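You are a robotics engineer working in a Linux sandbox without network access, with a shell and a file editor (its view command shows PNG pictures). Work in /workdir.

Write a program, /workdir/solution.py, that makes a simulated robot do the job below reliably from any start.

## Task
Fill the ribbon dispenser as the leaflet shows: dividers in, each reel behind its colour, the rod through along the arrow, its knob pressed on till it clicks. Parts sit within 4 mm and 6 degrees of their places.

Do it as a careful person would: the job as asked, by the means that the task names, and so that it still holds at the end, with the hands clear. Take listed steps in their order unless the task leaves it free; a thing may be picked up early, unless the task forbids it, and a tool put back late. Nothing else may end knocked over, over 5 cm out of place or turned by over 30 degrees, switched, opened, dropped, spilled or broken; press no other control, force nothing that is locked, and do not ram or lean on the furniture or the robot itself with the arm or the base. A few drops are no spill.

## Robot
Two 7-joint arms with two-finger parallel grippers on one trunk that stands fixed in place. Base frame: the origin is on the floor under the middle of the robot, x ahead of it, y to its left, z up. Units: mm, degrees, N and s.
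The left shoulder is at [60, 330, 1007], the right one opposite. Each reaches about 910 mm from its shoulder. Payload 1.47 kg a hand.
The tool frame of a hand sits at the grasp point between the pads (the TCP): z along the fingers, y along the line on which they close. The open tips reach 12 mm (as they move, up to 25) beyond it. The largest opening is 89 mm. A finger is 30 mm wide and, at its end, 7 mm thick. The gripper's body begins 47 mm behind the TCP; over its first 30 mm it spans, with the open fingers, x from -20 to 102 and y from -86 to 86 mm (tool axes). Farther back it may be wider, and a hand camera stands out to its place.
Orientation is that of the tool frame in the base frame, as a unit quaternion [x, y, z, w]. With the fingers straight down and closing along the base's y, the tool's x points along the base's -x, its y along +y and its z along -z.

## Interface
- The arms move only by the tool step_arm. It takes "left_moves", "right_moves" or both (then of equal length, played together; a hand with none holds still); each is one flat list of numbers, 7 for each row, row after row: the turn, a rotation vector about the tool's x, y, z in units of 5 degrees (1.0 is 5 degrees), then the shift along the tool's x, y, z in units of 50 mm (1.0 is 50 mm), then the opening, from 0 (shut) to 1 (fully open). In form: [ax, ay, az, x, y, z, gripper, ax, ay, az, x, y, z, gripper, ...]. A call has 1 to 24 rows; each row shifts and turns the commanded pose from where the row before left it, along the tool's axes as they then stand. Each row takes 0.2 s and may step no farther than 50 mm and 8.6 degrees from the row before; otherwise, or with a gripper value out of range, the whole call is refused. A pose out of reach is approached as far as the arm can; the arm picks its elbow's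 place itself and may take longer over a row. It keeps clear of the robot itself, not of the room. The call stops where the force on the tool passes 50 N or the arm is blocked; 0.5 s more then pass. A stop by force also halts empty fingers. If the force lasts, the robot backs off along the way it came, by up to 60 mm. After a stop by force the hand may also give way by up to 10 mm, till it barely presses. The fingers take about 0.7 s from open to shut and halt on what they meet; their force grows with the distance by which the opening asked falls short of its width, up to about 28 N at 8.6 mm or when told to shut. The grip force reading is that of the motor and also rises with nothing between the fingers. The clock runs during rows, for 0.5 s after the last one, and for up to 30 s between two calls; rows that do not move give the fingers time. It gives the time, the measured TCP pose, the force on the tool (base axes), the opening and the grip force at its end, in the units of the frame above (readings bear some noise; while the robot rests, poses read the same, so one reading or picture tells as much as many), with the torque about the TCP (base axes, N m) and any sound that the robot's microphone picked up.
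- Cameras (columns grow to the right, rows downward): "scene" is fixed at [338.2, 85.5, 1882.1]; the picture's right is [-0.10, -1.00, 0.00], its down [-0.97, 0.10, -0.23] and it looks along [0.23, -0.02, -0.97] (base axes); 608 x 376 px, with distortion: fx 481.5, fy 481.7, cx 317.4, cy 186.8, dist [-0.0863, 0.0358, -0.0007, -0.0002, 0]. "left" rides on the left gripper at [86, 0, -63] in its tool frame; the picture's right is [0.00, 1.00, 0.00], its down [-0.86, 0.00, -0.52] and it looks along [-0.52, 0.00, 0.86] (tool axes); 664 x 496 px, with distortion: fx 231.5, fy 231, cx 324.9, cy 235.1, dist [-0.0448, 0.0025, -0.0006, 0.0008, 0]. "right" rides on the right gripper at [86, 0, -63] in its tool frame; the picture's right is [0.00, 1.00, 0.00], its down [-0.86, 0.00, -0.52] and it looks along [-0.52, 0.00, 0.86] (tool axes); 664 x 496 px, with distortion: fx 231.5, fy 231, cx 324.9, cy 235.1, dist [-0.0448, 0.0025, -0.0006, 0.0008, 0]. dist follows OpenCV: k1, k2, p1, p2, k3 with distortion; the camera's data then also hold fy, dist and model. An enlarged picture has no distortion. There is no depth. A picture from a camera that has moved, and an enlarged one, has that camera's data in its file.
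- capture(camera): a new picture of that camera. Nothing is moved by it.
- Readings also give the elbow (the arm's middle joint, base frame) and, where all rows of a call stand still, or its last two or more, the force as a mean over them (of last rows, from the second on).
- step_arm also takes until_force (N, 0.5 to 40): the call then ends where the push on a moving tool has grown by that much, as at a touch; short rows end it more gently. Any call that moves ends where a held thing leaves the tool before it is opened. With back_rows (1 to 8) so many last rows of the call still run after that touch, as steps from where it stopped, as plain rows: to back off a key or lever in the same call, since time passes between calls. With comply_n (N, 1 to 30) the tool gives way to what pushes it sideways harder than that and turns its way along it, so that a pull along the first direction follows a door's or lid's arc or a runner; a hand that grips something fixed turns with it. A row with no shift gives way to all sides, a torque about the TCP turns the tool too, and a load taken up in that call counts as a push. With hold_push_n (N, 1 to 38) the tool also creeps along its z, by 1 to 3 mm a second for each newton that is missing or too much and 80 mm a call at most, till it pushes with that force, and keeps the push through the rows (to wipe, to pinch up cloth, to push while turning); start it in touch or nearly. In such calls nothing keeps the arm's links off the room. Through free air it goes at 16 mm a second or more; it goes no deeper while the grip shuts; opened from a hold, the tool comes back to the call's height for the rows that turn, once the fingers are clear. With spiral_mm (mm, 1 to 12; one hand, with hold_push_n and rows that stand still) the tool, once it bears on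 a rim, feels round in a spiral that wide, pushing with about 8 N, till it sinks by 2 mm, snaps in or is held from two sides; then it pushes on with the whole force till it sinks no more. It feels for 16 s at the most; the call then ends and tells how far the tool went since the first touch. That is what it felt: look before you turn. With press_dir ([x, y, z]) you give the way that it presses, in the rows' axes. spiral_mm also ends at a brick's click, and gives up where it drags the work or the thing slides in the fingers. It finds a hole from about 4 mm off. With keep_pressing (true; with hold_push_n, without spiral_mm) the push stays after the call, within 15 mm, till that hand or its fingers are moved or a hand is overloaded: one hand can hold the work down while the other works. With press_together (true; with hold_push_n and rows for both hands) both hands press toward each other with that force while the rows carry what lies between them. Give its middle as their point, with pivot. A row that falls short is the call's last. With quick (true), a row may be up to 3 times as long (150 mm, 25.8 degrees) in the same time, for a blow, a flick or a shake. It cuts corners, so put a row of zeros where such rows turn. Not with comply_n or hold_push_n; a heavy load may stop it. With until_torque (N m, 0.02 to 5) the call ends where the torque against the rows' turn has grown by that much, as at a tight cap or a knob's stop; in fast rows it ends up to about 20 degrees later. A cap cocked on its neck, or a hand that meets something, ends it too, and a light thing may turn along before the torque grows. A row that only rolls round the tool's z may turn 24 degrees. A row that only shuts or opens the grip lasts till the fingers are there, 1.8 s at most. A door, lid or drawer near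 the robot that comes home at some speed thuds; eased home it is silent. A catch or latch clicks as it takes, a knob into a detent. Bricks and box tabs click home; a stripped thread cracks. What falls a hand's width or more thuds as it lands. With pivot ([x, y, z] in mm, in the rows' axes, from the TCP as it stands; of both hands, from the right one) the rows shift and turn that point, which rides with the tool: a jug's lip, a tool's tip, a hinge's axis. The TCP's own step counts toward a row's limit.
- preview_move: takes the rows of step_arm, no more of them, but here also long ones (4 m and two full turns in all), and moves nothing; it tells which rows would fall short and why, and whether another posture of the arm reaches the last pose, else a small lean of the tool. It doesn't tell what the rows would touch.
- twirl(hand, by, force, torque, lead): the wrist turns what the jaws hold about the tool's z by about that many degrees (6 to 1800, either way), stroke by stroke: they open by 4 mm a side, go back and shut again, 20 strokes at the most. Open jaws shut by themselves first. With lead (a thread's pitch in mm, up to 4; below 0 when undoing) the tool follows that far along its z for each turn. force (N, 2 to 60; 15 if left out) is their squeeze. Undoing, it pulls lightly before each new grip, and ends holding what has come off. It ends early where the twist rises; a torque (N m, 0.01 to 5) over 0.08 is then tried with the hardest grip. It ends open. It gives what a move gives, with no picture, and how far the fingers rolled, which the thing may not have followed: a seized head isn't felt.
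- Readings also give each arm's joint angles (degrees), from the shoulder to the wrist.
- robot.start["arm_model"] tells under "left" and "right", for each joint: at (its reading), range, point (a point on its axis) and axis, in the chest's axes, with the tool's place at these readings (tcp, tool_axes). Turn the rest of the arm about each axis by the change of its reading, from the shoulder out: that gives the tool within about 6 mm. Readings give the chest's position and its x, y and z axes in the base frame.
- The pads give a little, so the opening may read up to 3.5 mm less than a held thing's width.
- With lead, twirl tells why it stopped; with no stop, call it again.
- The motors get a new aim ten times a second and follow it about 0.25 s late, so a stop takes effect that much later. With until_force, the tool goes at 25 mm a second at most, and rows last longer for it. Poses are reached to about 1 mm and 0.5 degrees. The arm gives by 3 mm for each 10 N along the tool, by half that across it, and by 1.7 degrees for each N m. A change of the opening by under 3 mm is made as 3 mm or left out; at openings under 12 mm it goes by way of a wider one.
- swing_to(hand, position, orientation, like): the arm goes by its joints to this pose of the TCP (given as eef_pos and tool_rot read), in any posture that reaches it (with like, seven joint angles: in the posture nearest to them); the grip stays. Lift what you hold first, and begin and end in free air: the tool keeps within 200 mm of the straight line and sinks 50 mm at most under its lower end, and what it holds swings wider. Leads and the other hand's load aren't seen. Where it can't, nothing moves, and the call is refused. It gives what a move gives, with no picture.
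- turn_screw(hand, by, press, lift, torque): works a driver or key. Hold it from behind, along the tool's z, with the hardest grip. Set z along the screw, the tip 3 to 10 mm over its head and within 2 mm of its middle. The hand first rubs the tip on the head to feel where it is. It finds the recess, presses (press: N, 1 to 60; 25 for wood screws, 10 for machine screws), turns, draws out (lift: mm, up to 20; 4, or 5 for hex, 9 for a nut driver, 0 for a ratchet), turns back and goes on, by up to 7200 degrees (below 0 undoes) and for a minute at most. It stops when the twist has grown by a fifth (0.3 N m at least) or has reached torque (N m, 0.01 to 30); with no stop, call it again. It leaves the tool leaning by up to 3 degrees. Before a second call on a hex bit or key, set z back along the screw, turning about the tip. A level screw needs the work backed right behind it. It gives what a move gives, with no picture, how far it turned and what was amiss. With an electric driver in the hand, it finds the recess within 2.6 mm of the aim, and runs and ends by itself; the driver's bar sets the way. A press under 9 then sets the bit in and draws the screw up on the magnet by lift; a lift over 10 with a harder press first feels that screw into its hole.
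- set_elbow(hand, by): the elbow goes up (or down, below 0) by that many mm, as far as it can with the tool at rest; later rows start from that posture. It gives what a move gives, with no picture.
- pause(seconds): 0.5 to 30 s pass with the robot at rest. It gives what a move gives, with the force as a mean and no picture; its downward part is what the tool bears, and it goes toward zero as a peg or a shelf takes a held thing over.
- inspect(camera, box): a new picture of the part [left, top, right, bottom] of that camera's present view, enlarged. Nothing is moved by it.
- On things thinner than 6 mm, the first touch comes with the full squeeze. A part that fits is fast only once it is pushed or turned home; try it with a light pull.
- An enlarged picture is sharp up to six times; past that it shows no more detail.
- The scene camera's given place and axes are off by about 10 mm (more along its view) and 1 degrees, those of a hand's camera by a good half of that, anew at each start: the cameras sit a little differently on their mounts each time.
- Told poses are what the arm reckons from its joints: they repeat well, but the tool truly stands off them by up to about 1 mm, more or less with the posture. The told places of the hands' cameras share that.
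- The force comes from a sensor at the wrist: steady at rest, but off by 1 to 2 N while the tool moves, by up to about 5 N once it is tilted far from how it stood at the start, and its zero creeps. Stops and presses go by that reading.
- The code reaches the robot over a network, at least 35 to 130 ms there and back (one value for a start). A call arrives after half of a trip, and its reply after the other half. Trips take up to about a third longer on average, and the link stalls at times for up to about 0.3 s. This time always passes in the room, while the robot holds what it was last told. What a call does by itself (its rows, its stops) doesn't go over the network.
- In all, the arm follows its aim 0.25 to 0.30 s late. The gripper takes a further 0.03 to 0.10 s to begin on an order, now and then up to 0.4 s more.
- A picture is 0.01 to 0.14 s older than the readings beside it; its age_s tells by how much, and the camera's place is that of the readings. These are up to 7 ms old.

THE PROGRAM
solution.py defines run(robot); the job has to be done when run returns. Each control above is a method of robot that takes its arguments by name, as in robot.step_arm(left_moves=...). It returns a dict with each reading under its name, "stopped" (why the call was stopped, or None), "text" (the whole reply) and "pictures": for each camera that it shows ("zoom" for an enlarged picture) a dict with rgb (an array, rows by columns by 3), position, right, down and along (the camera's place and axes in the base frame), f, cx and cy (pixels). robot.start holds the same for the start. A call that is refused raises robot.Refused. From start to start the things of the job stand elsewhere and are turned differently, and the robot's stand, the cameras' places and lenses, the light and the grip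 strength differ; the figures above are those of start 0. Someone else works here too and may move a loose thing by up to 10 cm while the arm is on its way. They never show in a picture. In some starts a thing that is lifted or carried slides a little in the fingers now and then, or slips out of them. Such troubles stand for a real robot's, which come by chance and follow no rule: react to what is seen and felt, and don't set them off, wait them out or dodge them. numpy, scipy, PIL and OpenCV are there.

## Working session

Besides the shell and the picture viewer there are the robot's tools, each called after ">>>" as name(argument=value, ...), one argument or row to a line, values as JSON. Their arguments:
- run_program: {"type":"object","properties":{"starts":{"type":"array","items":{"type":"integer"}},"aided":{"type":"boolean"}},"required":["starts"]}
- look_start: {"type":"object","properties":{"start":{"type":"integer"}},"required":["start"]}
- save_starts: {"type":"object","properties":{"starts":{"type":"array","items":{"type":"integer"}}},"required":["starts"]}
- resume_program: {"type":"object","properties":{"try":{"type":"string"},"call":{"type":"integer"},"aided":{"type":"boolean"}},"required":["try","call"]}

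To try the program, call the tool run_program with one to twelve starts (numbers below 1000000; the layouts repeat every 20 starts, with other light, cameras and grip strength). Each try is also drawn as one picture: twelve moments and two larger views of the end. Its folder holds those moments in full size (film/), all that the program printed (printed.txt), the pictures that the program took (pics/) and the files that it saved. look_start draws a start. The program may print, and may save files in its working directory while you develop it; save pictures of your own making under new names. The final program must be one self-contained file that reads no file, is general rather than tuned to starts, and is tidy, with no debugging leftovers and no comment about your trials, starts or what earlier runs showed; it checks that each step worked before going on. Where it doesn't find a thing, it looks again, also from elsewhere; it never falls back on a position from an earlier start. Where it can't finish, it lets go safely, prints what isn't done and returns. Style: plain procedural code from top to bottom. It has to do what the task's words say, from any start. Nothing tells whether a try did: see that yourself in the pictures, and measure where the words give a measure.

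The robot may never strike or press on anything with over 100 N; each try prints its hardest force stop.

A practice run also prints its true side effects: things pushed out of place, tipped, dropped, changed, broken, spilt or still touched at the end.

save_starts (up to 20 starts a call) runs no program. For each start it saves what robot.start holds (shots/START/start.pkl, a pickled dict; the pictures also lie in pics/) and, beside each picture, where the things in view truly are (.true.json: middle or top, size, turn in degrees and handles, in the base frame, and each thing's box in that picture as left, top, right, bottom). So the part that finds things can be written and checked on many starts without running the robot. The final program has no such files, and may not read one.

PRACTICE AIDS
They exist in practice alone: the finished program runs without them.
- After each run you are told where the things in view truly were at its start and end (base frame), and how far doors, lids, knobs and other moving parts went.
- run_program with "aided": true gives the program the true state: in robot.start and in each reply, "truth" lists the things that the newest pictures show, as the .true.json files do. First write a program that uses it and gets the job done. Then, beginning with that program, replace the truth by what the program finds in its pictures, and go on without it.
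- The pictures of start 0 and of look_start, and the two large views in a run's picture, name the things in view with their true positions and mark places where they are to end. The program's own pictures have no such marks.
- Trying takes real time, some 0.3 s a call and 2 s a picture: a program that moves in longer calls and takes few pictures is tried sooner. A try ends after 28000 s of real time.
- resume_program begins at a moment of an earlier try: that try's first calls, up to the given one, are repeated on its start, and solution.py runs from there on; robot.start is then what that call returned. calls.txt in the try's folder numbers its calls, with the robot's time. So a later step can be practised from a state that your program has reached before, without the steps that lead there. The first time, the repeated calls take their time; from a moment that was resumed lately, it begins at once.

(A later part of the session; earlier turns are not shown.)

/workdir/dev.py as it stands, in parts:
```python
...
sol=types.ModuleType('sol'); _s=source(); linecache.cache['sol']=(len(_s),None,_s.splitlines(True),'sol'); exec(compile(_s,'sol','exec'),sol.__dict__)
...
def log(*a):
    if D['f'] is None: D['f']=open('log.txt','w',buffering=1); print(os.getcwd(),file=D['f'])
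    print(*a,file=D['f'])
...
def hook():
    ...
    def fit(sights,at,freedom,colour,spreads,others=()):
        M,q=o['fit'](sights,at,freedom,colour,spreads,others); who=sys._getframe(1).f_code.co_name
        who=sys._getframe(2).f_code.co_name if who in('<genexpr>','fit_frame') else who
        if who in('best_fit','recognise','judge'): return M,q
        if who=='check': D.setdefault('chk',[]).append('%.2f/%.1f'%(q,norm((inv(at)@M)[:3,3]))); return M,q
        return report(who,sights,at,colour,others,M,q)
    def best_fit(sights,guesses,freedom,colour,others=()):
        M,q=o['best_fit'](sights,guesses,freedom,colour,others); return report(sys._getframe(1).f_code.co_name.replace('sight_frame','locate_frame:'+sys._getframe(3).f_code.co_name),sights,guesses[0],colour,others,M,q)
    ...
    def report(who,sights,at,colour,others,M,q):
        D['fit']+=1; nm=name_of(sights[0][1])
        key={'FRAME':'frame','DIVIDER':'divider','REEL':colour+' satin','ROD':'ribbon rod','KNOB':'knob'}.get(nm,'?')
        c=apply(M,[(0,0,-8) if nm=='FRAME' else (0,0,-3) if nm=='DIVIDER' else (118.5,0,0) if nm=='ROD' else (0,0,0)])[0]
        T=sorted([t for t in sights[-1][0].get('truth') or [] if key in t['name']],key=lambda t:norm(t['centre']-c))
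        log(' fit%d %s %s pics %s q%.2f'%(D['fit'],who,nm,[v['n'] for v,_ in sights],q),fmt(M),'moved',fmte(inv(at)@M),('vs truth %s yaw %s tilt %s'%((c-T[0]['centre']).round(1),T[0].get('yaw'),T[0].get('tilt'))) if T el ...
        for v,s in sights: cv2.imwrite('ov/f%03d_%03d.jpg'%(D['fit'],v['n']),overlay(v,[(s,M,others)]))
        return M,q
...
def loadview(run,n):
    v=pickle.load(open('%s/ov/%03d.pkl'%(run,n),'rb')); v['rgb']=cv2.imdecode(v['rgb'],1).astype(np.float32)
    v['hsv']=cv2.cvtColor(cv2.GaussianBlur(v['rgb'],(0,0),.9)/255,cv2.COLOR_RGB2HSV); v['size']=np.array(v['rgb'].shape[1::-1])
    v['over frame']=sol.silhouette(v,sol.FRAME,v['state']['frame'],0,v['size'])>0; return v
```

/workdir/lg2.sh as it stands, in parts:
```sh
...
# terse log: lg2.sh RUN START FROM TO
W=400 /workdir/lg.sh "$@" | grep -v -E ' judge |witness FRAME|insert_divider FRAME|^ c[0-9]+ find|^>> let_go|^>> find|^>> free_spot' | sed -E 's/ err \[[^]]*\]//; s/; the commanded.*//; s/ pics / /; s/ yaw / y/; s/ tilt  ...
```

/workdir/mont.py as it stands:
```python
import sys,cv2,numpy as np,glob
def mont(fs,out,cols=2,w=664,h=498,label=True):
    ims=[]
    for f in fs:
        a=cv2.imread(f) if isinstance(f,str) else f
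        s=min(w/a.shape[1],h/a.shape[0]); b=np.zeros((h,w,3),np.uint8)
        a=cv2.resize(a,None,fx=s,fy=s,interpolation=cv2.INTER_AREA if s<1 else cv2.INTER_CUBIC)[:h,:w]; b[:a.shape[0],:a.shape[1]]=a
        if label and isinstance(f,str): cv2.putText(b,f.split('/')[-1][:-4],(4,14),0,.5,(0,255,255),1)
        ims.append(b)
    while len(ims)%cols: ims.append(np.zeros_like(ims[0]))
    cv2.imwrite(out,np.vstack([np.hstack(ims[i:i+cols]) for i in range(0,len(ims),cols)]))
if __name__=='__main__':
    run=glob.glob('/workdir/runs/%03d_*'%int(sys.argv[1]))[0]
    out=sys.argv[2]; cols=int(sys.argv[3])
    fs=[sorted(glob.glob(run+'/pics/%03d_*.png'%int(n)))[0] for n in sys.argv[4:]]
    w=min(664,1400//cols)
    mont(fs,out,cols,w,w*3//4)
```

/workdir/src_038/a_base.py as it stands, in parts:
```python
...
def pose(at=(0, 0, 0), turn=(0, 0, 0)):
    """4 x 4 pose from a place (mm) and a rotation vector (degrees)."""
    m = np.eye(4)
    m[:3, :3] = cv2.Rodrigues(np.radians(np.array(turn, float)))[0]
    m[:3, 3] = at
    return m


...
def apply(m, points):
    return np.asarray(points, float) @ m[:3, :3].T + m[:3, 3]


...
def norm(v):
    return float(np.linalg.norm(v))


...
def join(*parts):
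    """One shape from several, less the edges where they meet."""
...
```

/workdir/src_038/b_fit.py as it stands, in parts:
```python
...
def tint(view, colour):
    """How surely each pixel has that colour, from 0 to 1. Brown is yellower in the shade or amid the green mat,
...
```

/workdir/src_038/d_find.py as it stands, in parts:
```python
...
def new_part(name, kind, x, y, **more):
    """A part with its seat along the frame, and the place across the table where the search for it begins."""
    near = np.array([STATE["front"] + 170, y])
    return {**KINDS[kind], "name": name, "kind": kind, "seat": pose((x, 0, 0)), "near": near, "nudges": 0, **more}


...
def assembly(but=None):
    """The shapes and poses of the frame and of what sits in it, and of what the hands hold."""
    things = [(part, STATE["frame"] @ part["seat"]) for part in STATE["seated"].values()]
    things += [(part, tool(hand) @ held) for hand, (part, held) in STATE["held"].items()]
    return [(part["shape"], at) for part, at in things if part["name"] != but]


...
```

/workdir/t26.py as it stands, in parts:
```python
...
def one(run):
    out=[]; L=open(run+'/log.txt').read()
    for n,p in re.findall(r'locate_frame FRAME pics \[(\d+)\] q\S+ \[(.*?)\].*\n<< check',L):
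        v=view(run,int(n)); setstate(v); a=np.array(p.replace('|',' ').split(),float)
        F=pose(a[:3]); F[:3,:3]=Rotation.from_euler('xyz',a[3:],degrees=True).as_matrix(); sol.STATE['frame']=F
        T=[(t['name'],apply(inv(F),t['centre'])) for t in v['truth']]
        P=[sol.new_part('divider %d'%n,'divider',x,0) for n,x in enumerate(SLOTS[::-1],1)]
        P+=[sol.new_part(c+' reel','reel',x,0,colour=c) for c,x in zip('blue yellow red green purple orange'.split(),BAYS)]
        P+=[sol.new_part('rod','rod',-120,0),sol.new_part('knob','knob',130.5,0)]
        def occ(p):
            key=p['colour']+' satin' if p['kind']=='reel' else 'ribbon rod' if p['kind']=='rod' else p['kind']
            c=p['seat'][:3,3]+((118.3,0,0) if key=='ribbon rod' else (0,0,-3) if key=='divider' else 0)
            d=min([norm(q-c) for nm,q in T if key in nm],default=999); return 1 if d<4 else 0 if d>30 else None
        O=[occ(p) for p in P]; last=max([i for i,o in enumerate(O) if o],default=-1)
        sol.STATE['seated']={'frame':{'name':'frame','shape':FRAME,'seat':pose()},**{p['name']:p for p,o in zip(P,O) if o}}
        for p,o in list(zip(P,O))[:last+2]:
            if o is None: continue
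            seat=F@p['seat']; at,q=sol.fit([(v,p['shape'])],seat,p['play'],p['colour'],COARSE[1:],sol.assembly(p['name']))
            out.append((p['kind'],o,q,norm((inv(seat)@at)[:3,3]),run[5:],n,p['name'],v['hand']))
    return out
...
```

```bash
cd /workdir; sed -n '494,593p' runs/050_start1006/log.txt | grep -v -E 'TRUE.*(reel|divider)| travel ' | sed -E 's/ j \[.*\]//; s/\] \[[^]]*\] w/] w/; s/ moved \[[^]]*\]//; s/ vs truth/ vs/; s/  */ /g; s/; the commanded.*//; s/yaw.*//' | cut -c1-170; ls runs/050_start1006/ov | grep -E '^f.*_(4[6-8][0-9]).jpg' | tr '\n' ' '
```

```text
>> start_rod rod
>> find rod
 fit104 recognise ROD pics [438] q0.98 [543.8 397.3 761.5|0.0 -0.3 -90.1] vs [-0.3 -0.2 -0.9] 
 c439 find l: [489. 492.1 929.5] h-0 err [ 0. -0.19 -0.52] w 88.7 F [0.5, -1.1, 0.1] 
 fit105 recognise ROD pics [438, 440] q0.88 [544.3 397.2 762.3|-0.0 -2.7 -89.9] vs [ 0.4 -0.2 5. ] 
<< find [544.3 397.2 762.3|-0.0 -2.7 -89.9]
>> take left rod
 fit106 review ROD pics [443] q0.80 [544.2 397.4 761.9|0.0 -0.2 -90.0] vs [ 0.1 -0.1 -0.7] 
 c444 take l: [544. 404.6 817.7] h90 err [-0.19 0.12 -0.19] w 34.7 F [0.0, -0.3, -0.1] 
 c445 take l: [544.3 404.7 777.9] h90 err [0.11 0.22 0.01] w 34.7 F [0.3, -0.6, -0.1] 
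 c446 take l: [544.3 404.7 777.9] h90 w 21.8 F [0.0, -0.5, -0.2] 
 c447 carry l: [544.2 404.6 839.3] h90 err [-0.07 -0.05 0.2 ] w 21.8 F [0.2, -0.5, -0.5] 
 c448 carry l: [594.7 384.7 838.8] h90 err [-0.17 -0.15 -0.29] w 21.8 F [-0.5, -0.8, -0.4] 
 c449 start_rod l: [595.5 384.4 831.6] h90 err [ 0.63 -0.45 0.1 ] w 21.8 F [-0.2, -0.3, -0.6] 
 TRUE 452 ribbon rod [596.0, 260.0, 815.0] 3.0 91 was [544. 280. 763.]
 fit107 locate_frame:witness FRAME pics [452] q0.98 [595.6 -20.6 777.3|-0.2 0.4 -90.1] vs [1.5 2.5 1.3] 
 fit108 witness FRAME pics [452, 453] q0.98 [595.6 -20.8 777.3|-0.1 0.5 -90.1] vs [1.5 2.3 1.3] 
 fit109 locate_frame:witness FRAME pics [456] q0.96 [595.1 -21.8 777.4|-0.1 0.3 -90.1] vs [1. 1.2 1.4] 
 fit110 witness FRAME pics [456, 457] q0.97 [595.2 -22.1 777.0|-0.0 0.3 -90.0] vs [1.2 0.9 1. ] 
 fit111 regard ROD pics [452, 453, 456, 457, 458] q0.65 [594.8 378.3 816.4|-0.3 -0.0 -89.4] vs [-0.1 -0.2 1.4] 
 c459 start_rod l: [594.5 384.3 795.9] h90 err [-0.39 0.19 0.19] w 21.8 F [0.9, -0.7, 0.0] 
 TRUE 463 ribbon rod [594.0, 259.0, 778.0] 4.0 91 was [596. 260. 815.]
 fit112 locate_frame:witness FRAME pics [463] q0.92 [595.3 -20.8 777.6|-0.2 0.4 -90.1] vs [1.3 2.2 1.6] 
 fit113 witness FRAME pics [463, 464] q0.92 [595.3 -21.0 777.6|-0.2 0.5 -90.1] vs [1.3 2.1 1.6] 
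 fit114 locate_frame:witness FRAME pics [467] q0.98 [595.1 -21.6 777.4|-0.1 0.3 -90.1] vs [1.1 1.4 1.4] 
 fit115 witness FRAME pics [467, 468] q0.99 [595.1 -22.0 777.2|-0.1 0.4 -89.9] vs [1.1 1.1 1.2] 
 fit116 regard ROD pics [463, 464, 467, 468, 469] q0.74 [594.5 378.3 781.0|-0.1 0.6 -89.9] vs [0.6 0.8 1.8] 
 fit117 locate_frame:start_rod FRAME pics [473] q0.97 [595.2 -21.5 778.4|-0.2 0.4 -90.1] vs [1.1 1.5 2.4] 
 c474 start_rod l: [595.5 365. 795.5] h90 err [0.52 0.19 0.28] w 21.8 F [0.3, -1.0, -0.4] 
 c475 start_rod l: [594.4 346.9 794.9] h90 err [-0.58 0.09 -0.22] w 21.8 F [0.3, -0.4, -0.2] 
 TRUE 476 ribbon rod [594.0, 222.0, 778.0] 3.0 91 was [594. 259. 778.]
 fit118 locate_frame:start_rod FRAME pics [476] q0.97 [595.2 -21.4 778.4|-0.2 0.4 -90.1] vs [1.2 1.6 2.4] 
 c477 start_rod l: [595.1 308.6 794.8] h90 err [ 0.12 -0.21 -0.11] w 21.8 F [0.2, -0.5, -0.7] 
 TRUE 478 ribbon rod [595.0, 184.0, 778.0] 3.0 91 was [594. 222. 778.]
 fit119 locate_frame:start_rod FRAME pics [478] q0.93 [595.1 -21.6 778.4|-0.2 0.4 -90.0] vs [1.1 1.5 2.4] 
 c479 start_rod l: [595.2 268.8 794.6] h90 err [ 0.22 -0.01 -0.1 ] w 21.8 F [0.5, -0.4, -0.6] 
 TRUE 480 ribbon rod [594.0, 144.0, 777.0] 3.0 91 was [595. 184. 778.]
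 fit120 locate_frame:start_rod FRAME pics [480] q0.97 [595.2 -21.5 778.4|-0.2 0.5 -90.0] vs [1.1 1.6 2.4] 
 c481 start_rod l: [594.2 228.4 795. ] h90 err [-0.78 -0.41 0.52] w 21.8 F [0.2, -0.3, -0.1] 
 TRUE 482 dispenser frame [594.0, -29.0, 768.0] -90.0 0 was [594. -22. 768.]
 TRUE 482 ribbon rod [593.0, 104.0, 777.0] 4.0 91 was [594. 144. 777.]
 fit121 locate_frame:start_rod FRAME pics [482] q0.96 [594.9 -28.4 778.4|-0.2 0.5 -90.0] vs [0.9 0.7 2.4] 
 c483 start_rod l: [594.6 188.2 794.3] h90 err [-0.37 -0.61 0.04] w 21.8 F [-0.1, -0.5, 0.1] 
 TRUE 484 dispenser frame [594.0, -44.0, 768.0] -90.0 0 was [594. -29. 768.]
 TRUE 484 ribbon rod [594.0, 63.0, 777.0] 4.0 91 was [593. 104. 777.]
 fit122 locate_frame:start_rod FRAME pics [484] q1.00 [595.2 -43.0 778.1|-0.2 0.5 -90.0] vs [1.2 1. 2.1] 
 c485 start_rod l: [593.7 363.6 796.8] h90 err [-0.93 1.36 1.03] w 21.8 F [0.3, -1.0, -1.6] 
 TRUE 486 dispenser frame [595.0, 126.0, 769.0] -90.0 0 was [594. -44. 768.]
 TRUE 486 ribbon rod [594.0, 239.0, 778.0] 7.0 92 was [594. 63. 777.]
 TRUE 486 rod end knob [485.0, 354.0, 762.0] -85.0 89 was [485. 240. 762.]
 TRUE 486 pink parts tray [585.0, 394.0, 752.0] -90.0 0 was [585. 280. 752.]
 fit123 locate_frame:start_rod FRAME pics [486] q0.27 [596.5 -29.5 778.6|-0.2 0.5 -89.9] vs [ 1.5 -155.5 1.6] 
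 fit124 locate_frame:start_rod FRAME pics [486] q0.36 [596.4 9.3 779.1|-0.2 0.5 -89.9] vs [ 1.4 -116.6 2.1] 
 c487 start_rod l: [594.1 362.6 795.6] h90 err [-0.53 0.36 -0.17] w 21.8 F [0.5, -0.1, -0.7] 
 fit125 locate_frame:witness FRAME pics [490] q0.28 [596.7 -39.5 778.1|-0.2 0.4 -90.1] vs [ 1.7 -164.5 2.1] 
 fit126 locate_frame:witness FRAME pics [490] q0.42 [596.8 -2.7 778.3|-0.2 0.4 -90.1] vs [ 1.8 -127.7 2.3] 
>> let_go
PRINT Trouble: the frame is not where it was.
f112_463.jpg f113_463.jpg f113_464.jpg f114_467.jpg f115_467.jpg f115_468.jpg f116_463.jpg f116_464.jpg f116_467.jpg f116_468.jpg f116_469.jpg f117_473.jpg f118_476.jpg f119_478.jpg f120_480.jpg f121_482.jpg f122_484.jpg f123_486.jpg f124_486.jpg 
```

```bash
cd /workdir; C="s/ j \[.*\]//; s/\] \[[^]]*\] w/] w/; s/ moved \[[^]]*\]//; s/ vs truth/ vs/; s/  */ /g; s/; the commanded.*//; s/yaw.*//"; sed -n '622,670p' runs/050_start1006/log.txt | grep -E 'fit|PRINT' | sed -E "$C" | cut -c1-130; echo; grep -E 'regard REEL' runs/050_start1005/log.txt | sed -E "$C" | cut -c1-110; echo; awk '/insert_reel orange/,/PRINT/' runs/050_start225/log.txt | grep -E 'fit|PRINT' | sed -E "$C"| head -8 | cut -c1-130; awk '/insert_reel orange/,/PRINT/' runs/050_start225/log.txt | grep -E ' c[0-9]+' | head -3 | cut -c1-60
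```

```text
 fit135 locate_frame:move_frame FRAME pics [536] q0.61 [491.1 -316.7 775.8|-0.0 0.0 -89.9] vs [-103.9 -441.7 -0.2] 
 fit136 locate_frame:move_frame FRAME pics [536] q0.61 [491.1 -316.7 775.8|-0.0 0.0 -89.9] vs [-103.9 -441.7 -0.2] 
 fit137 locate_frame:move_frame FRAME pics [538] q0.34 [492.3 -308.5 775.7|-0.0 0.0 -89.8] vs [-102.7 -433.5 -0.3] 
 fit138 locate_frame:move_frame FRAME pics [538] q0.34 [492.3 -308.5 775.7|-0.0 0.0 -89.8] vs [-102.7 -433.5 -0.3] 
PRINT Trouble: the frame is not where it was.
 fit139 recognise FRAME pics [547] q0.68 [495.6 -308.1 775.6|-0.2 0.0 90.1] vs [ -99.4 -433.1 -0.4] 
 fit140 recognise FRAME pics [547, 549] q0.60 [495.7 -338.8 776.3|-0.1 0.1 90.1] vs [ -99.3 -463.8 0.3] 
 fit141 recognise FRAME pics [556] q0.68 [495.7 -317.6 775.8|-0.0 0.1 90.0] vs [ -99.2 -442.6 -0.2] 
 fit142 recognise FRAME pics [556, 558] q0.68 [495.1 -282.8 774.9|-0.3 0.3 90.2] vs [ -99.9 -407.9 -1.1] 
 fit143 locate_frame:move_frame FRAME pics [573] q0.59 [491.4 -265.4 775.9|-0.0 0.0 -89.9] vs [-103.6 -390.4 -0.1] 
 fit144 locate_frame:move_frame FRAME pics [573] q0.59 [491.4 -265.4 775.9|-0.0 0.0 -89.9] vs [-103.6 -390.4 -0.1] 
PRINT Trouble: the frame is not where it was.

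 fit70 regard REEL pics [280] q0.67 [497.4 -27.5 809.8|0.0 -0.1 -89.9] vs [ 0.4 0.5 -0.2] 
 fit76 regard REEL pics [307] q0.66 [496.3 -66.9 810.9|0.1 0.2 -90.1] vs [ 0.3 0.1 -0.1] 
 fit82 regard REEL pics [333] q0.73 [496.2 -104.7 810.2|0.1 -0.2 -90.4] vs [0.2 0.3 0.2] 
 fit88 regard REEL pics [359] q0.31 [496.3 -142.4 809.3|0.3 -0.1 -90.2] vs [ 0.3 -0.4 -0.7] 
 fit89 regard REEL pics [361] q0.67 [388.0 -148.4 835.9|-0.0 0.2 -90.2] vs [ 0. -0.4 -0.1] 
 fit95 regard REEL pics [390] q0.29 [495.9 -145.3 804.3|-0.2 -0.1 -90.2] vs [-0.1 -3.3 -6.7] 
 fit96 regard REEL pics [392] q0.72 [388.2 -68.3 836.1|0.0 -0.1 -90.2] vs [ 0.2 -0.3 0.1] 
 fit102 regard REEL pics [425] q0.28 [495.5 -143.1 810.8|-0.2 0.1 -89.9] vs [ 0.5 -0.1 -0.2] 
 fit103 regard REEL pics [427] q0.60 [388.8 -163.7 836.3|-0.0 0.2 -89.9] vs [-0.2 0.3 -0.7] 
 fit109 regard REEL pics [456] q0.31 [495.9 -136.5 803.3|-0.2 -0.3 -90.0] vs [-0.1 5.5 -7.7] 
 fit110 regard REEL pics [458] q0.72 [388.2 -84.5 835.5|-0.0 -0.1 -90.0] vs [ 0.2 0.5 -0.5] 
 fit116 regard REEL pics [487] q0.36 [496.1 -142.3 810.3|-0.1 0.1 -90.2] vs [ 0.1 -0.3 -0.7] 
 fit122 regard REEL pics [513] q0.66 [495.9 -180.6 810.4|0.2 -0.0 -90.2] vs [-0.1 -0.6 -0.6] 
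 fit128 regard REEL pics [539] q0.71 [496.0 -217.5 810.7|0.1 -0.2 -90.1] vs [-0. -0.5 -0.3] 

 fit95 recognise REEL pics [395] q1.04 [399.2 -393.3 771.2|-0.0 -0.0 86.0] vs [-0.8 -0.3 0.2] 
 fit96 recognise REEL pics [395, 397] q0.99 [399.6 -393.6 770.1|-0.0 0.0 86.2] vs [-0.4 -0.6 -0.9] 
 fit97 review REEL pics [400] q0.97 [399.6 -393.9 770.5|0.0 -0.0 -94.0] vs [-0.4 -0.9 -0.5] 
 fit98 insert_reel FRAME pics [406] q0.94 [494.7 -118.2 775.2|-0.1 -0.2 -90.1] vs [-0.3 -0.2 -0.8] 
 fit99 regard REEL pics [409] q0.76 [494.0 -213.8 809.0|-0.0 -0.2 -90.1] vs [ 0. -0.8 -1. ] 
 fit100 locate_frame:overview FRAME pics [417] q0.89 [494.8 -118.6 775.5|-0.1 -0.2 -90.0] vs [-0.3 -0.7 -0.5] 
 fit101 locate_frame:overview FRAME pics [422] q0.85 [494.5 -117.9 775.9|-0.1 -0.1 -90.0] vs [-0.5 0.1 -0.1] 
 fit102 recognise REEL pics [428] q0.00 [506.6 -213.1 768.5|0.0 -0.0 -1.4] vs [12.6 -0.1 -7.5] 
 c393 travel r: [ 408.9 -320.3 1019.6] h-0 err [-0.1  -0.3  
 c396 find r: [ 388.9 -488.4  929.1] h-0 err [-0.1  -0.13 -0
 c399 travel r: [ 399.4 -394.1  847.7] h86 err [-0.15 -0.52 
```

```bash
cd /workdir; python - <<'E'
from dev import *
import glob
out=[]
def pair(run,n,col):
    v=loadview('runs/'+run,n); out.append(np.clip(v['rgb'],0,255).astype(np.uint8)[...,::-1]); out.append(cv2.cvtColor(np.uint8(255*tint(v,col)),cv2.COLOR_GRAY2BGR)); return v
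pair('050_start1006',556,'frame'); pair('050_start1005',359,'green'); pair('050_start225',417,'orange'); pair('050_start225',422,'orange')
mont(out,'my/m.png',4,440,330)
E
grep -E '<< check' runs/050_start225/log.txt | tail -32 | awk '{print $3,$NF}' | tr '\n' ';'
```

```text
1 0.82/0.1;2 0.66/0.6;3 0.94/0.6;4 0.89/0.4;5 0.64/0.3;6 0.78/0.9;7 0.86/0.7;8 0.82/0.9;9 0.59/1.0;10 0.59/0.8;10 0.41/0.8;10 0.21/0.8;10 0.33/0.8;10 0.42/0.8;10 0.41/1.0;10 0.40/0.8;10 0.40/0.9;10 0.44/1.0;10 0.42/0.9;10 0.42/0.9;10 0.42/0.8;10 0.44/0.9;10 0.40/0.9;10 0.44/0.8;11 0.47/0.9;12 0.84/0.7;13 0.85/0.9;
```

View /workdir/my/m.png

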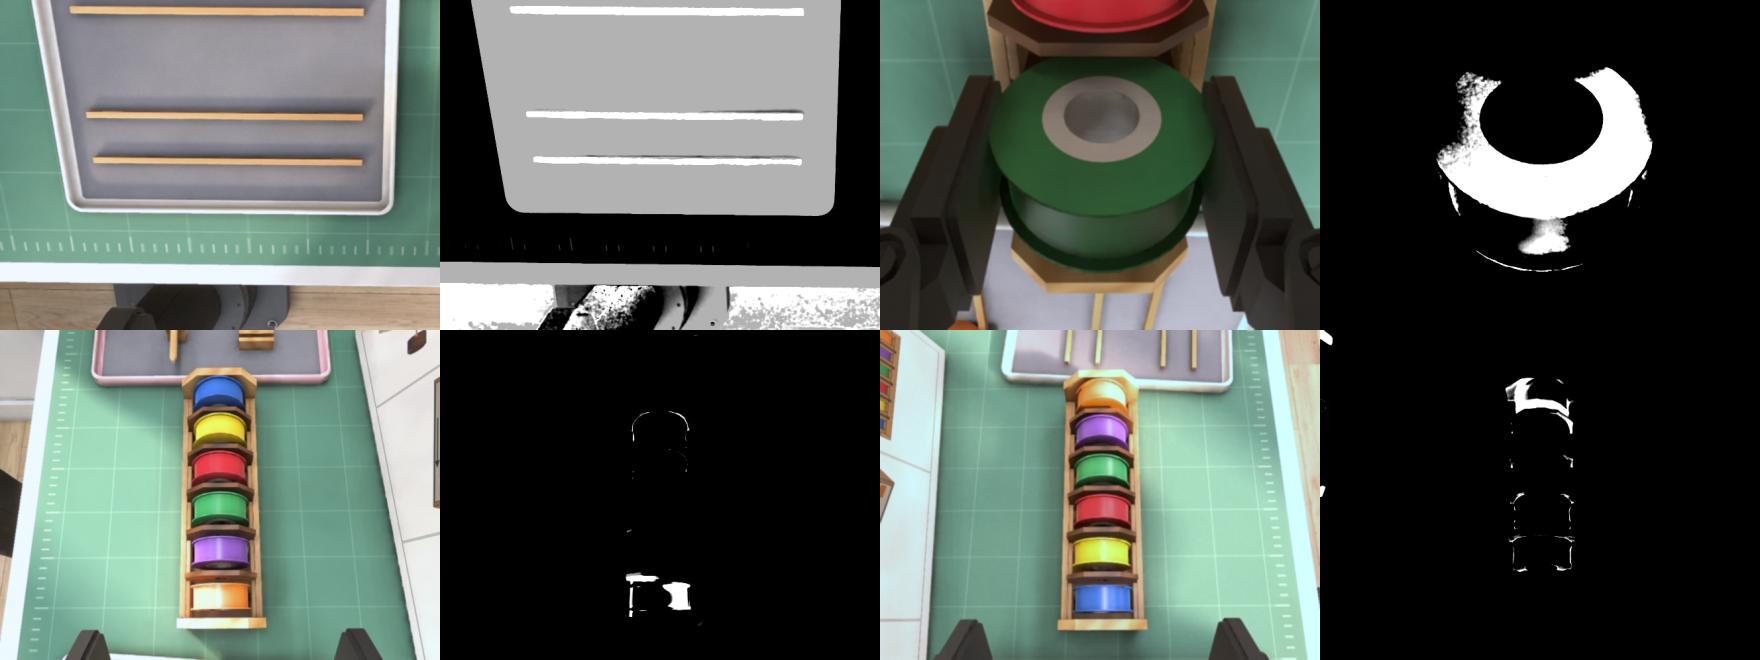

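```bash
cd /workdir; cat > t61.py <<'E'
"""check shares for present and absent parts in overview pictures"""
from dev import *
import re,sys
from multiprocessing import Pool
cv2.setNumThreads(1)
NAMES=['divider %d'%n for n in range(1,6)]+[c+' reel' for c in('blue','yellow','red','green','purple','orange')]+['rod','knob']
def job(a):
    run,n=a; v=loadview(run,n); F=v['state']['frame']; STATE.clear(); STATE.update(frame=F,front=380,held={},table=740.)
    at,q=sol.best_fit([(v,FRAME)],[F@pose((x,0,0)) for x in(0,-8,8)],(4,4,1,.15,.15,3),'frame',[(KINDS[k]['shape'],F@s) for nm,k,s in v['seated'] if k!='frame'])
    if q<.7: return []
    F=at; STATE['frame']=F; STATE['seated']={nm:{'name':nm,'shape':KINDS[k]['shape'],'seat':s} for nm,k,s in v['seated']}
    parts=[new_part('divider %d'%i,'divider',x,0) for i,x in enumerate(SLOTS[::-1],1)]+[new_part(nm,'reel',x,0,colour=nm.split()[0]) for nm,x in zip(NAMES[5:11],BAYS)]+[new_part('rod','rod',-HALF,0),new_part('knob','knob',HALF+10.5,0)]
    k=len(v['seated'])-1; out=[]
    for i,p in enumerate(parts):
        seat=F@p['seat']; c=apply(seat,[(118.5,0,0) if p['kind']=='rod' else (0,0,0)])[0]
        key={'divider':'divider','reel':p['colour']+' satin','rod':'ribbon rod','knob':'knob'}[p['kind']]
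        there=any(key in t['name'] and norm(t['centre']-c)<8 for t in v['truth'])
        if not there and (i>k+1 or i<k): continue
        m,share=sol.fit([(v,p['shape'])],seat,p['play'],p['colour'],COARSE[1:],sol.assembly(p['name']))
        out.append((p['kind'] if p['kind']!='reel' else p['colour'],there,share,run[5:].replace('_start','/'),n))
    return out
jobs=[]
for r in sys.argv[1:]:
  for run in sorted(glob.glob('runs/%s_start*'%r)):
    L=open(run+'/log.txt').read(); ns=sorted(set(int(n) for n in re.findall(r'locate_frame:overview FRAME pics \[(\d+)\]',L)))
    jobs+=[(run,n) for n in ns[:17] if 'start1006' not in run or n<480]
with Pool(8) as P: R=sum(P.map(job,jobs),[])
for k in('divider','blue','yellow','red','green','purple','orange','rod','knob'):
    a=sorted(r[2:] for r in R if r[0]==k and r[1]); b=sorted(r[2:] for r in R if r[0]==k and not r[1])
    print(k,len(a),'present lo',' '.join('%.2f@%s:%d'%r for r in a[:3]),'| absent',len(b),'hi',' '.join('%.2f@%s:%d'%r for r in b[-3:]))
E
nproc; time python t61.py 050 029 030 2>&1 | tail -12
```

```text
2
divider 1194 present lo 0.31@030/122:414 0.38@030/139:772 0.39@030/122:230 | absent 201 hi 0.26@030/137:233 0.29@030/137:233 0.34@030/138:540
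blue 148 present lo 0.56@050/1005:288 0.59@050/1036:359 0.61@050/1036:599 | absent 36 hi 0.00@050/1044:263 0.00@050/1056:293 0.00@050/225:254
yellow 132 present lo 0.60@050/1056:565 0.62@050/1009:494 0.63@050/1009:485 | absent 16 hi 0.00@050/1044:292 0.00@050/1056:322 0.00@050/225:285
red 116 present lo 0.69@029/130:545 0.69@029/132:346 0.69@050/1036:599 | absent 16 hi 0.00@050/1044:319 0.00@050/1056:349 0.00@050/225:312
green 96 present lo 0.53@050/1044:581 0.54@050/1056:458 0.56@050/1044:371 | absent 20 hi 0.00@050/1044:345 0.00@050/1056:375 0.00@050/225:338
purple 80 present lo 0.55@050/1036:599 0.55@050/1009:520 0.55@050/1044:424 | absent 20 hi 0.00@050/1044:371 0.00@050/1056:401 0.00@050/225:364
orange 64 present lo 0.19@050/1056:622 0.22@050/225:422 0.31@050/1056:458 | absent 16 hi 0.00@050/1044:398 0.00@050/1056:432 0.00@050/225:391
rod 27 present lo 0.27@029/129:543 0.28@050/1036:599 0.30@029/133:543 | absent 37 hi 0.09@029/129:415 0.11@050/1005:547 0.11@029/133:486
knob 13 present lo 0.66@029/134:573 0.74@029/135:578 0.75@029/131:569 | absent 28 hi 0.21@029/129:483 0.21@029/129:492 0.25@050/1009:485
real	1m18.838s
user	2m30.908s
sys	0m3.165s
```

```bash
cd /workdir; ls; wc -l src/*; cat src/f_steps.py
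```

```text
__pycache__
cal_fing.pkl
cal_frames.pkl
cal_mounts.pkl
dev.py
devmode.sh
devrun.py
e1.py
final.sh
final_034.py
final_036.py
final_038.py
frame_x.npy
ft.py
ft2.py
g_fing.pkl
g_fing.py
g_frame.py
g_parts.py
geo.py
gfit.py
inject_off.json
lg.sh
lg2.sh
lib0.py
lib1.py
lint.py
m1.py
mont.py
my
piccall.py
pics
reg.py
rep.py
res.py
runs
shots
slips.py
solution.py
src
src_016
src_019
src_023
src_029
src_032
src_036
src_038
src_planA
start0
t1.py
t10.py
t11.py
t12.py
t13.py
t14.py
t15.py
t16.py
t17.py
t18.py
t19.py
t2.py
t20.py
t21.py
t22.py
t23.py
t24.py
t25.py
t26.py
t27.py
t28.py
t3.py
t30.py
t31.py
t32.py
t33.py
t34.py
t35.py
t36.py
t37.py
t38.py
t39.py
t4.py
t40.py
t41.py
t42.py
t43.py
t44.py
t45.py
t46.py
t47.py
t48.py
t49.py
t5.py
t50.py
t51.py
t52.py
t53.py
t54.py
t55.py
t56.py
t57.py
t58.py
t59.py
t6.py
t60.py
t61.py
t7.py
t8.py
t9.py
tchk.py
tcol.py
treach.py
  130 src/a_base.py
   76 src/a_model.py
  192 src/b_fit.py
  274 src/c_robot.py
  343 src/d_find.py
  311 src/e_hand.py
  255 src/f_steps.py
   63 src/z_run.py
 1644 total


# ---------------------------------------------------------------- the steps of the job

def find_frame():
    """Search for the frame; its x stays at the end that it was nearer to."""
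    part = new_part("frame", "frame", 0, STATE["frame"][1, 3])
    at = find(part)
    at = at if at[:3, 0] @ STATE["frame"][:3, 0] > 0 else at @ ABOUT
    STATE["frame"], STATE["seated"]["frame"] = pose(at[:3, 3], (0, 0, bearing(at[:3, 0]))), part


def workplace():
    """Where the frame is filled: between the trays, arrow to the right, its line passing beside the rod's forks."""
    survey()
    band = abs(GRID[:, 0, 0] - STATE["front"] - 190) < 110
    beside = ~over_frame(GRID[band], 15)
    covered = (beside & (STATE["heights"][band] > 1)).sum(0) > 0.6 * beside.sum(0)
    trays = GRID[0, binary_opening(covered, np.ones(15)), 1]
    middles = ((trays[1:] + trays[:-1]) / 2)[np.diff(trays) > 2 * HALF]
    if not len(middles):
        raise RuntimeError("there is no room between the trays")
    middle = min(middles, key=lambda y: abs(y - STATE["frame"][1, 3]))
    places = [pose((STATE["forks"] + x, middle + y, STATE["table"] + AXIS), (0, 0, -90))
              for x in (50, -55) for y in (0, -10, 10)]
    ends = [(KINDS[kind], pose((x, 0, 50))) for kind, x in (("divider", SLOTS[-1]), ("reel", BAYS[0]))]
    return min(places, key=lambda at: max(605, *(stretch(kind["hand"], at @ end @ kind["grip"]) for kind, end in ends)))


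def move_frame():
    """Grip the frame across, lift it just over the trays' rims, bring it to its workplace and turn it there."""
    goal = STATE["workplace"] = workplace()
    frame, part = STATE["frame"], STATE["seated"]["frame"]
    choices = [(hand, grasp((x, 0, -24), heading, 0, 74)) for x in (0, -25, 25, -50, 50, -75, 75)
               for hand in HANDS for heading in (0, 180)]
    for hand, grip in sorted(choices, key=lambda c: abs(c[1][0, 3]) + stretch(c[0], frame @ c[1]) / 20):
        first, last = twist(hand, frame @ grip), twist(hand, goal @ grip)
        if abs(last - first) < 215 and abs(first) < 170 and all(reaches(hand, m @ grip) for m in (frame, goal)):
            break
    else:
        raise RuntimeError("no hand reaches the frame")
    park(OTHER[hand])
    travel(hand, shifted(frame @ grip, (0, 0, 130)), 89)
    locate_frame(hand)
    frame = STATE["frame"]
    go(hand, shifted(frame @ grip, (0, 0, 55)))
    locate_frame(hand)
    if (abs(inv(frame) @ STATE["frame"])[:2, 3] > (20, 4)).any():
        raise RuntimeError("the frame has been moved")
    if not move(hand, frame @ grip, step=10, until_force=5) or abs(jaws(hand, 63) - 74) > 3:
        raise RuntimeError("the fingers did not shut on the frame")
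    STATE["held"][hand] = (part, inv(grip))
    way = (frame, shifted(frame, (*(goal - frame)[:2, 3], 0)), shifted(goal, (0, 0, (frame - goal)[2, 3])))
    steer(hand, *(shifted(m, (0, 0, 19)) for m in way), step=16)
    steer(hand, shifted(goal, (0, 0, -1)), step=4, until_force=4)
    frame = tool(hand) @ inv(grip)
    STATE["frame"] = pose(frame[:3, 3], (0, 0, bearing(frame[:3, 0])))
    release(hand, 15)


def prepare():
    """Find the rod's forks and the frame, and read its label. Gives the colours along the arrow."""
    survey()
    STATE["forks"] = find(new_part("rod", "rod", 0, 250))[0, 3]
    find_frame()
    if STATE["frame"][0, 1] < 0:
        STATE["frame"] = STATE["frame"] @ ABOUT
    label = read_label()
    if label is None:
        STATE["frame"] = STATE["frame"] @ ABOUT
        move_frame()
        label = read_label()
    if label is None:
        raise RuntimeError("the label can't be read")
    colours, arrow = label
    STATE["table"], STATE["workplace"][2, 3] = STATE["frame"][2, 3] - AXIS, STATE["frame"][2, 3]
    if arrow < 0:
        STATE["frame"] = STATE["frame"] @ ABOUT
    return colours[::int(arrow)]


def overview(hand):
    """See the whole frame from this hand's side; search for it if it is gone, and bring it back to its place."""
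    for _ in range(5):
        try:
            off = inv(STATE["workplace"]) @ STATE["frame"]
            if (abs(off[:3, 3]) > (30, 12, 4)).any() or abs(bearing(off[:3, 0])) > 4:
                move_frame()
            park(OTHER[hand])
            travel(hand, viewpoint(STATE["frame"][:3, 3], -90 * SIDE[hand], 25, 270, 18), 89)
            before, view = STATE["frame"], locate_frame(hand)
            if norm((STATE["frame"] - before)[:3, 3]) < 8:
                return view
        except TROUBLES as trouble:
            let_go(trouble)
            find_frame()
    raise RuntimeError("the frame does not stay in its place")


def check(hand, parts):
    """Look at the frame. A part counts as seated once it sits true in its place, and until it is plainly off it.
    A divider or the knob also has to have been felt to go home."""
    view = overview(hand)
    for part in parts:
        seat = STATE["frame"] @ part["seat"]
        at, share = fit([(view, part["shape"])], seat, part["play"], part["colour"], COARSE[1:], assembly(part["name"]))
        off = inv(seat) @ at
        if share > 0.45 and norm(off[:2, 3]) < 3.2 and abs(off[2, 3]) < 3.5 and off[0, 0] > np.cos(np.radians(5.5)):
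            if part["kind"] in ("reel", "rod") or part.get("home"):
                STATE["seated"][part["name"]] = part
        elif (share < 0.38 or share > 0.6 and norm(off[:2, 3]) > 4) and not STATE["threaded"]:
            STATE["seated"].pop(part["name"], None)
            part["home"] = False


def insert_divider(part):
    """The left hand lowers it into its slot while the right one watches how it sits in the fingers."""
    fetch(part)
    carry("left", STATE["frame"] @ part["seat"])
    locate_frame("left")
    carry("left", STATE["frame"] @ part["seat"])
    travel("right", viewpoint(apply(STATE["frame"] @ part["seat"], (0, 0, 20)), 90, 50, 230), 89)
    for shifts in ((0, 0.7, -0.7), (0, 1.2, -1.2)):
        steer("left", STATE["frame"] @ part["seat"] @ pose((0, 0, 28)), step=10, until_force=3)
        views = [locate_frame("left"), look("left", DIVIDER, STATE["frame"] @ part["seat"], 25)]
        STATE["frame"] = fit_frame(views, FINE)[0]
        regard("left", witness("right", DIVIDER, tool("left") @ STATE["held"]["left"][1])[1:])
        seat = STATE["frame"] @ part["seat"]
        for x in shifts:
            steer("left", seat @ pose((x, 0, 20)), step=5, rest=1, until_force=5)
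            steer("left", seat @ pose((x, 0, -1)), step=3, until_force=3)
            if (inv(seat) @ tool("left") @ STATE["held"]["left"][1])[2, 3] < 2.8:
                part["home"] = True
                return release("left", 16)
    raise RuntimeError(f"the {part['name']} does not go into its slot")


def insert_reel(part):
    """The right hand sets it between the dividers, where the fingers have only a little room."""
    fetch(part)
    carry("right", STATE["frame"] @ part["seat"])
    at, share = fit_frame([look("right", FRAME, STATE["frame"])])
    if share < 0.45 or abs((inv(STATE["frame"]) @ at)[1, 3]) > 3:
        raise RuntimeError("the frame is not where it was")
    seat = STATE["frame"] @ part["seat"]
    for height in (50, 34):
        go("right", seat @ pose((0, 0, height)) @ part["grip"], step=8, until_force=4)
    regard("right")
    slid = (part["grip"] @ STATE["held"]["right"][1])[:3, 3]
    for x in slid[0] - np.clip(slid[0], -1, 1) + np.array([0, 1, -1, 2, -2]):
        steer("right", seat @ pose((x, 0, 32)), step=5, rest=1, until_force=8)
        steer("right", seat @ pose((x, 0, -1)), step=4, until_force=3)
        if (inv(seat) @ tool("right") @ STATE["held"]["right"][1])[2, 3] < 5:
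            return release("right", 11)
    raise RuntimeError(f"the {part['name']} does not go down between the dividers")


def rod_line(depth):
    """The rod's pose with its tip so far into the frame."""
    return STATE["frame"] @ pose((depth - HALF - ROD_LENGTH, 0, 0))


def clear_line(knob):
    """Lay the knob aside if it lies where the rod and the hand on it have to pass."""
    for _ in range(3):
        at = find(knob)
        x, y, _ = apply(inv(STATE["frame"]), at[:3, 3])
        if abs(y) > 42 or not -HALF - ROD_LENGTH - 80 < x < 0:
            return
        pick(knob, at, passing_grips(knob, face_hole(knob, at)))
    raise RuntimeError("the knob stays in the rod's way")


def start_rod(part):
    """The left hand threads the rod most of the way; the right one watches its tip, then that the frame stays put."""
    fetch(part)
    carry("left", rod_line(-25))
    for heights in ((35, 0), (0,), (0,), (0,)):
        for height in heights:
            if not steer("left", shifted(rod_line(-25), (0, 0, height)), step=8, until_force=3):
                raise RuntimeError("the rod met something before the frame")
            views, tip = [], apply(rod_line(-25), (ROD_LENGTH, 0, height))
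            for heading, slope in ((65, 15), (50, 45)):
                places = [viewpoint(tip, heading + turn, slope, 240) for turn in (0, 6, 12, 18)]
                travel("right", max(places, key=lambda m: reaches("right", m)), 89)
                views += witness("right", REEL, pose(tip))
            regard("left", views)
        travel("right", viewpoint(STATE["frame"][:3, 3], 90, 35, 290, 18))
        line, first = rod_line(0), watch_frame(STATE["frame"])
        seen, offset = first, STATE["frame"] @ inv(first)
        steer("left", line @ pose((-6, 0, 0)), step=8)
        for depth in (12, 50, 90, 130, 170, 205):
            there = steer("left", line @ pose((depth, 0, 0)), step=8, until_force=5)
            before, seen = seen, watch_frame(seen)
            if not there or norm((seen - before)[:3, 3]) > 7:
                break
        STATE["frame"] = offset @ seen
        if (inv(rod_line(0)) @ tool("left") @ STATE["held"]["left"][1])[0, 3] > 150:
            STATE["threaded"] = True
            return release("left", 16)
        steer("left", rod_line(-25), step=10)
        STATE["frame"] = offset @ watch_frame(seen)
    raise RuntimeError("the rod does not go through")


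def watch_frame(before):
    """The frame as the right camera sees it now; the rod may have pushed or pulled it along."""
    _, at, share = sight_frame("right", before, 40)
    return at if share > 0.5 else before


def behind_head(depth):
    """The tool pose at which the shut left fingers just touch the rod's head."""
    return rod_line(depth) @ grasp((-18 - 15, 0, -9), 180, 0, 0)


def insert_rod(part):
    """Thread the rod, then push it home with shut fingers, so that it finds the last hole by itself."""
    if not STATE["threaded"]:
        clear_line(part["knob"])
        start_rod(part)
        overview("left")
    travel("left", shifted(behind_head(135), (0, 0, 50)), 0)
    go("left", behind_head(135), step=10, until_force=4)
    move("left", behind_head(ROD_LENGTH + 0.5), step=8, until_force=6)
    move("left", shifted(aim("left"), (0, 10, 0)), shifted(aim("left"), (0, 10, 70)), step=15)


def press_knob(part):
    """The right hand presses the knob on till it snaps, against the left one behind the rod's head."""
    fetch(part)
    carry("right", STATE["frame"] @ part["seat"] @ pose((24, 0, 0)))
    travel("left", shifted(behind_head(ROD_LENGTH - 8), (0, 0, 50)), 0)
    go("left", behind_head(ROD_LENGTH - 8), step=8, until_force=4)
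    go("left", behind_head(ROD_LENGTH), step=8)
    steer("right", STATE["frame"] @ part["seat"] @ pose((24, 0, 0)), step=8, until_force=3)
    for _ in range(3):
        locate_frame("right")
        regard("right")
        seat, STATE["heard"] = STATE["frame"] @ part["seat"], ""
        idle = reading("right", "ft_force")[1]
        steer("right", seat @ pose((18, 0, 0)), step=5, rest=1)
        for gap in range(3, -30, -3):
            steer("right", seat @ pose((gap, 0, 0)), step=2, until_force=25)
            if "snap" in STATE["heard"] or abs(reading("right", "ft_force")[1] - idle) > 26:
                break
        if "snap" in STATE["heard"]:
            part["home"] = True
            move("left", behind_head(ROD_LENGTH - 25), step=4)
            travelled = (inv(seat) @ tool("right") @ STATE["held"]["right"][1])[0, 3]
            STATE["frame"] = STATE["frame"] @ pose((travelled, 0, 0))
            return release("right", 16)
        steer("right", seat @ pose((24, 0, 0)), step=5)
        steer("right", seat @ pose((24, 0, 0)))
    raise RuntimeError("the knob does not click")
```

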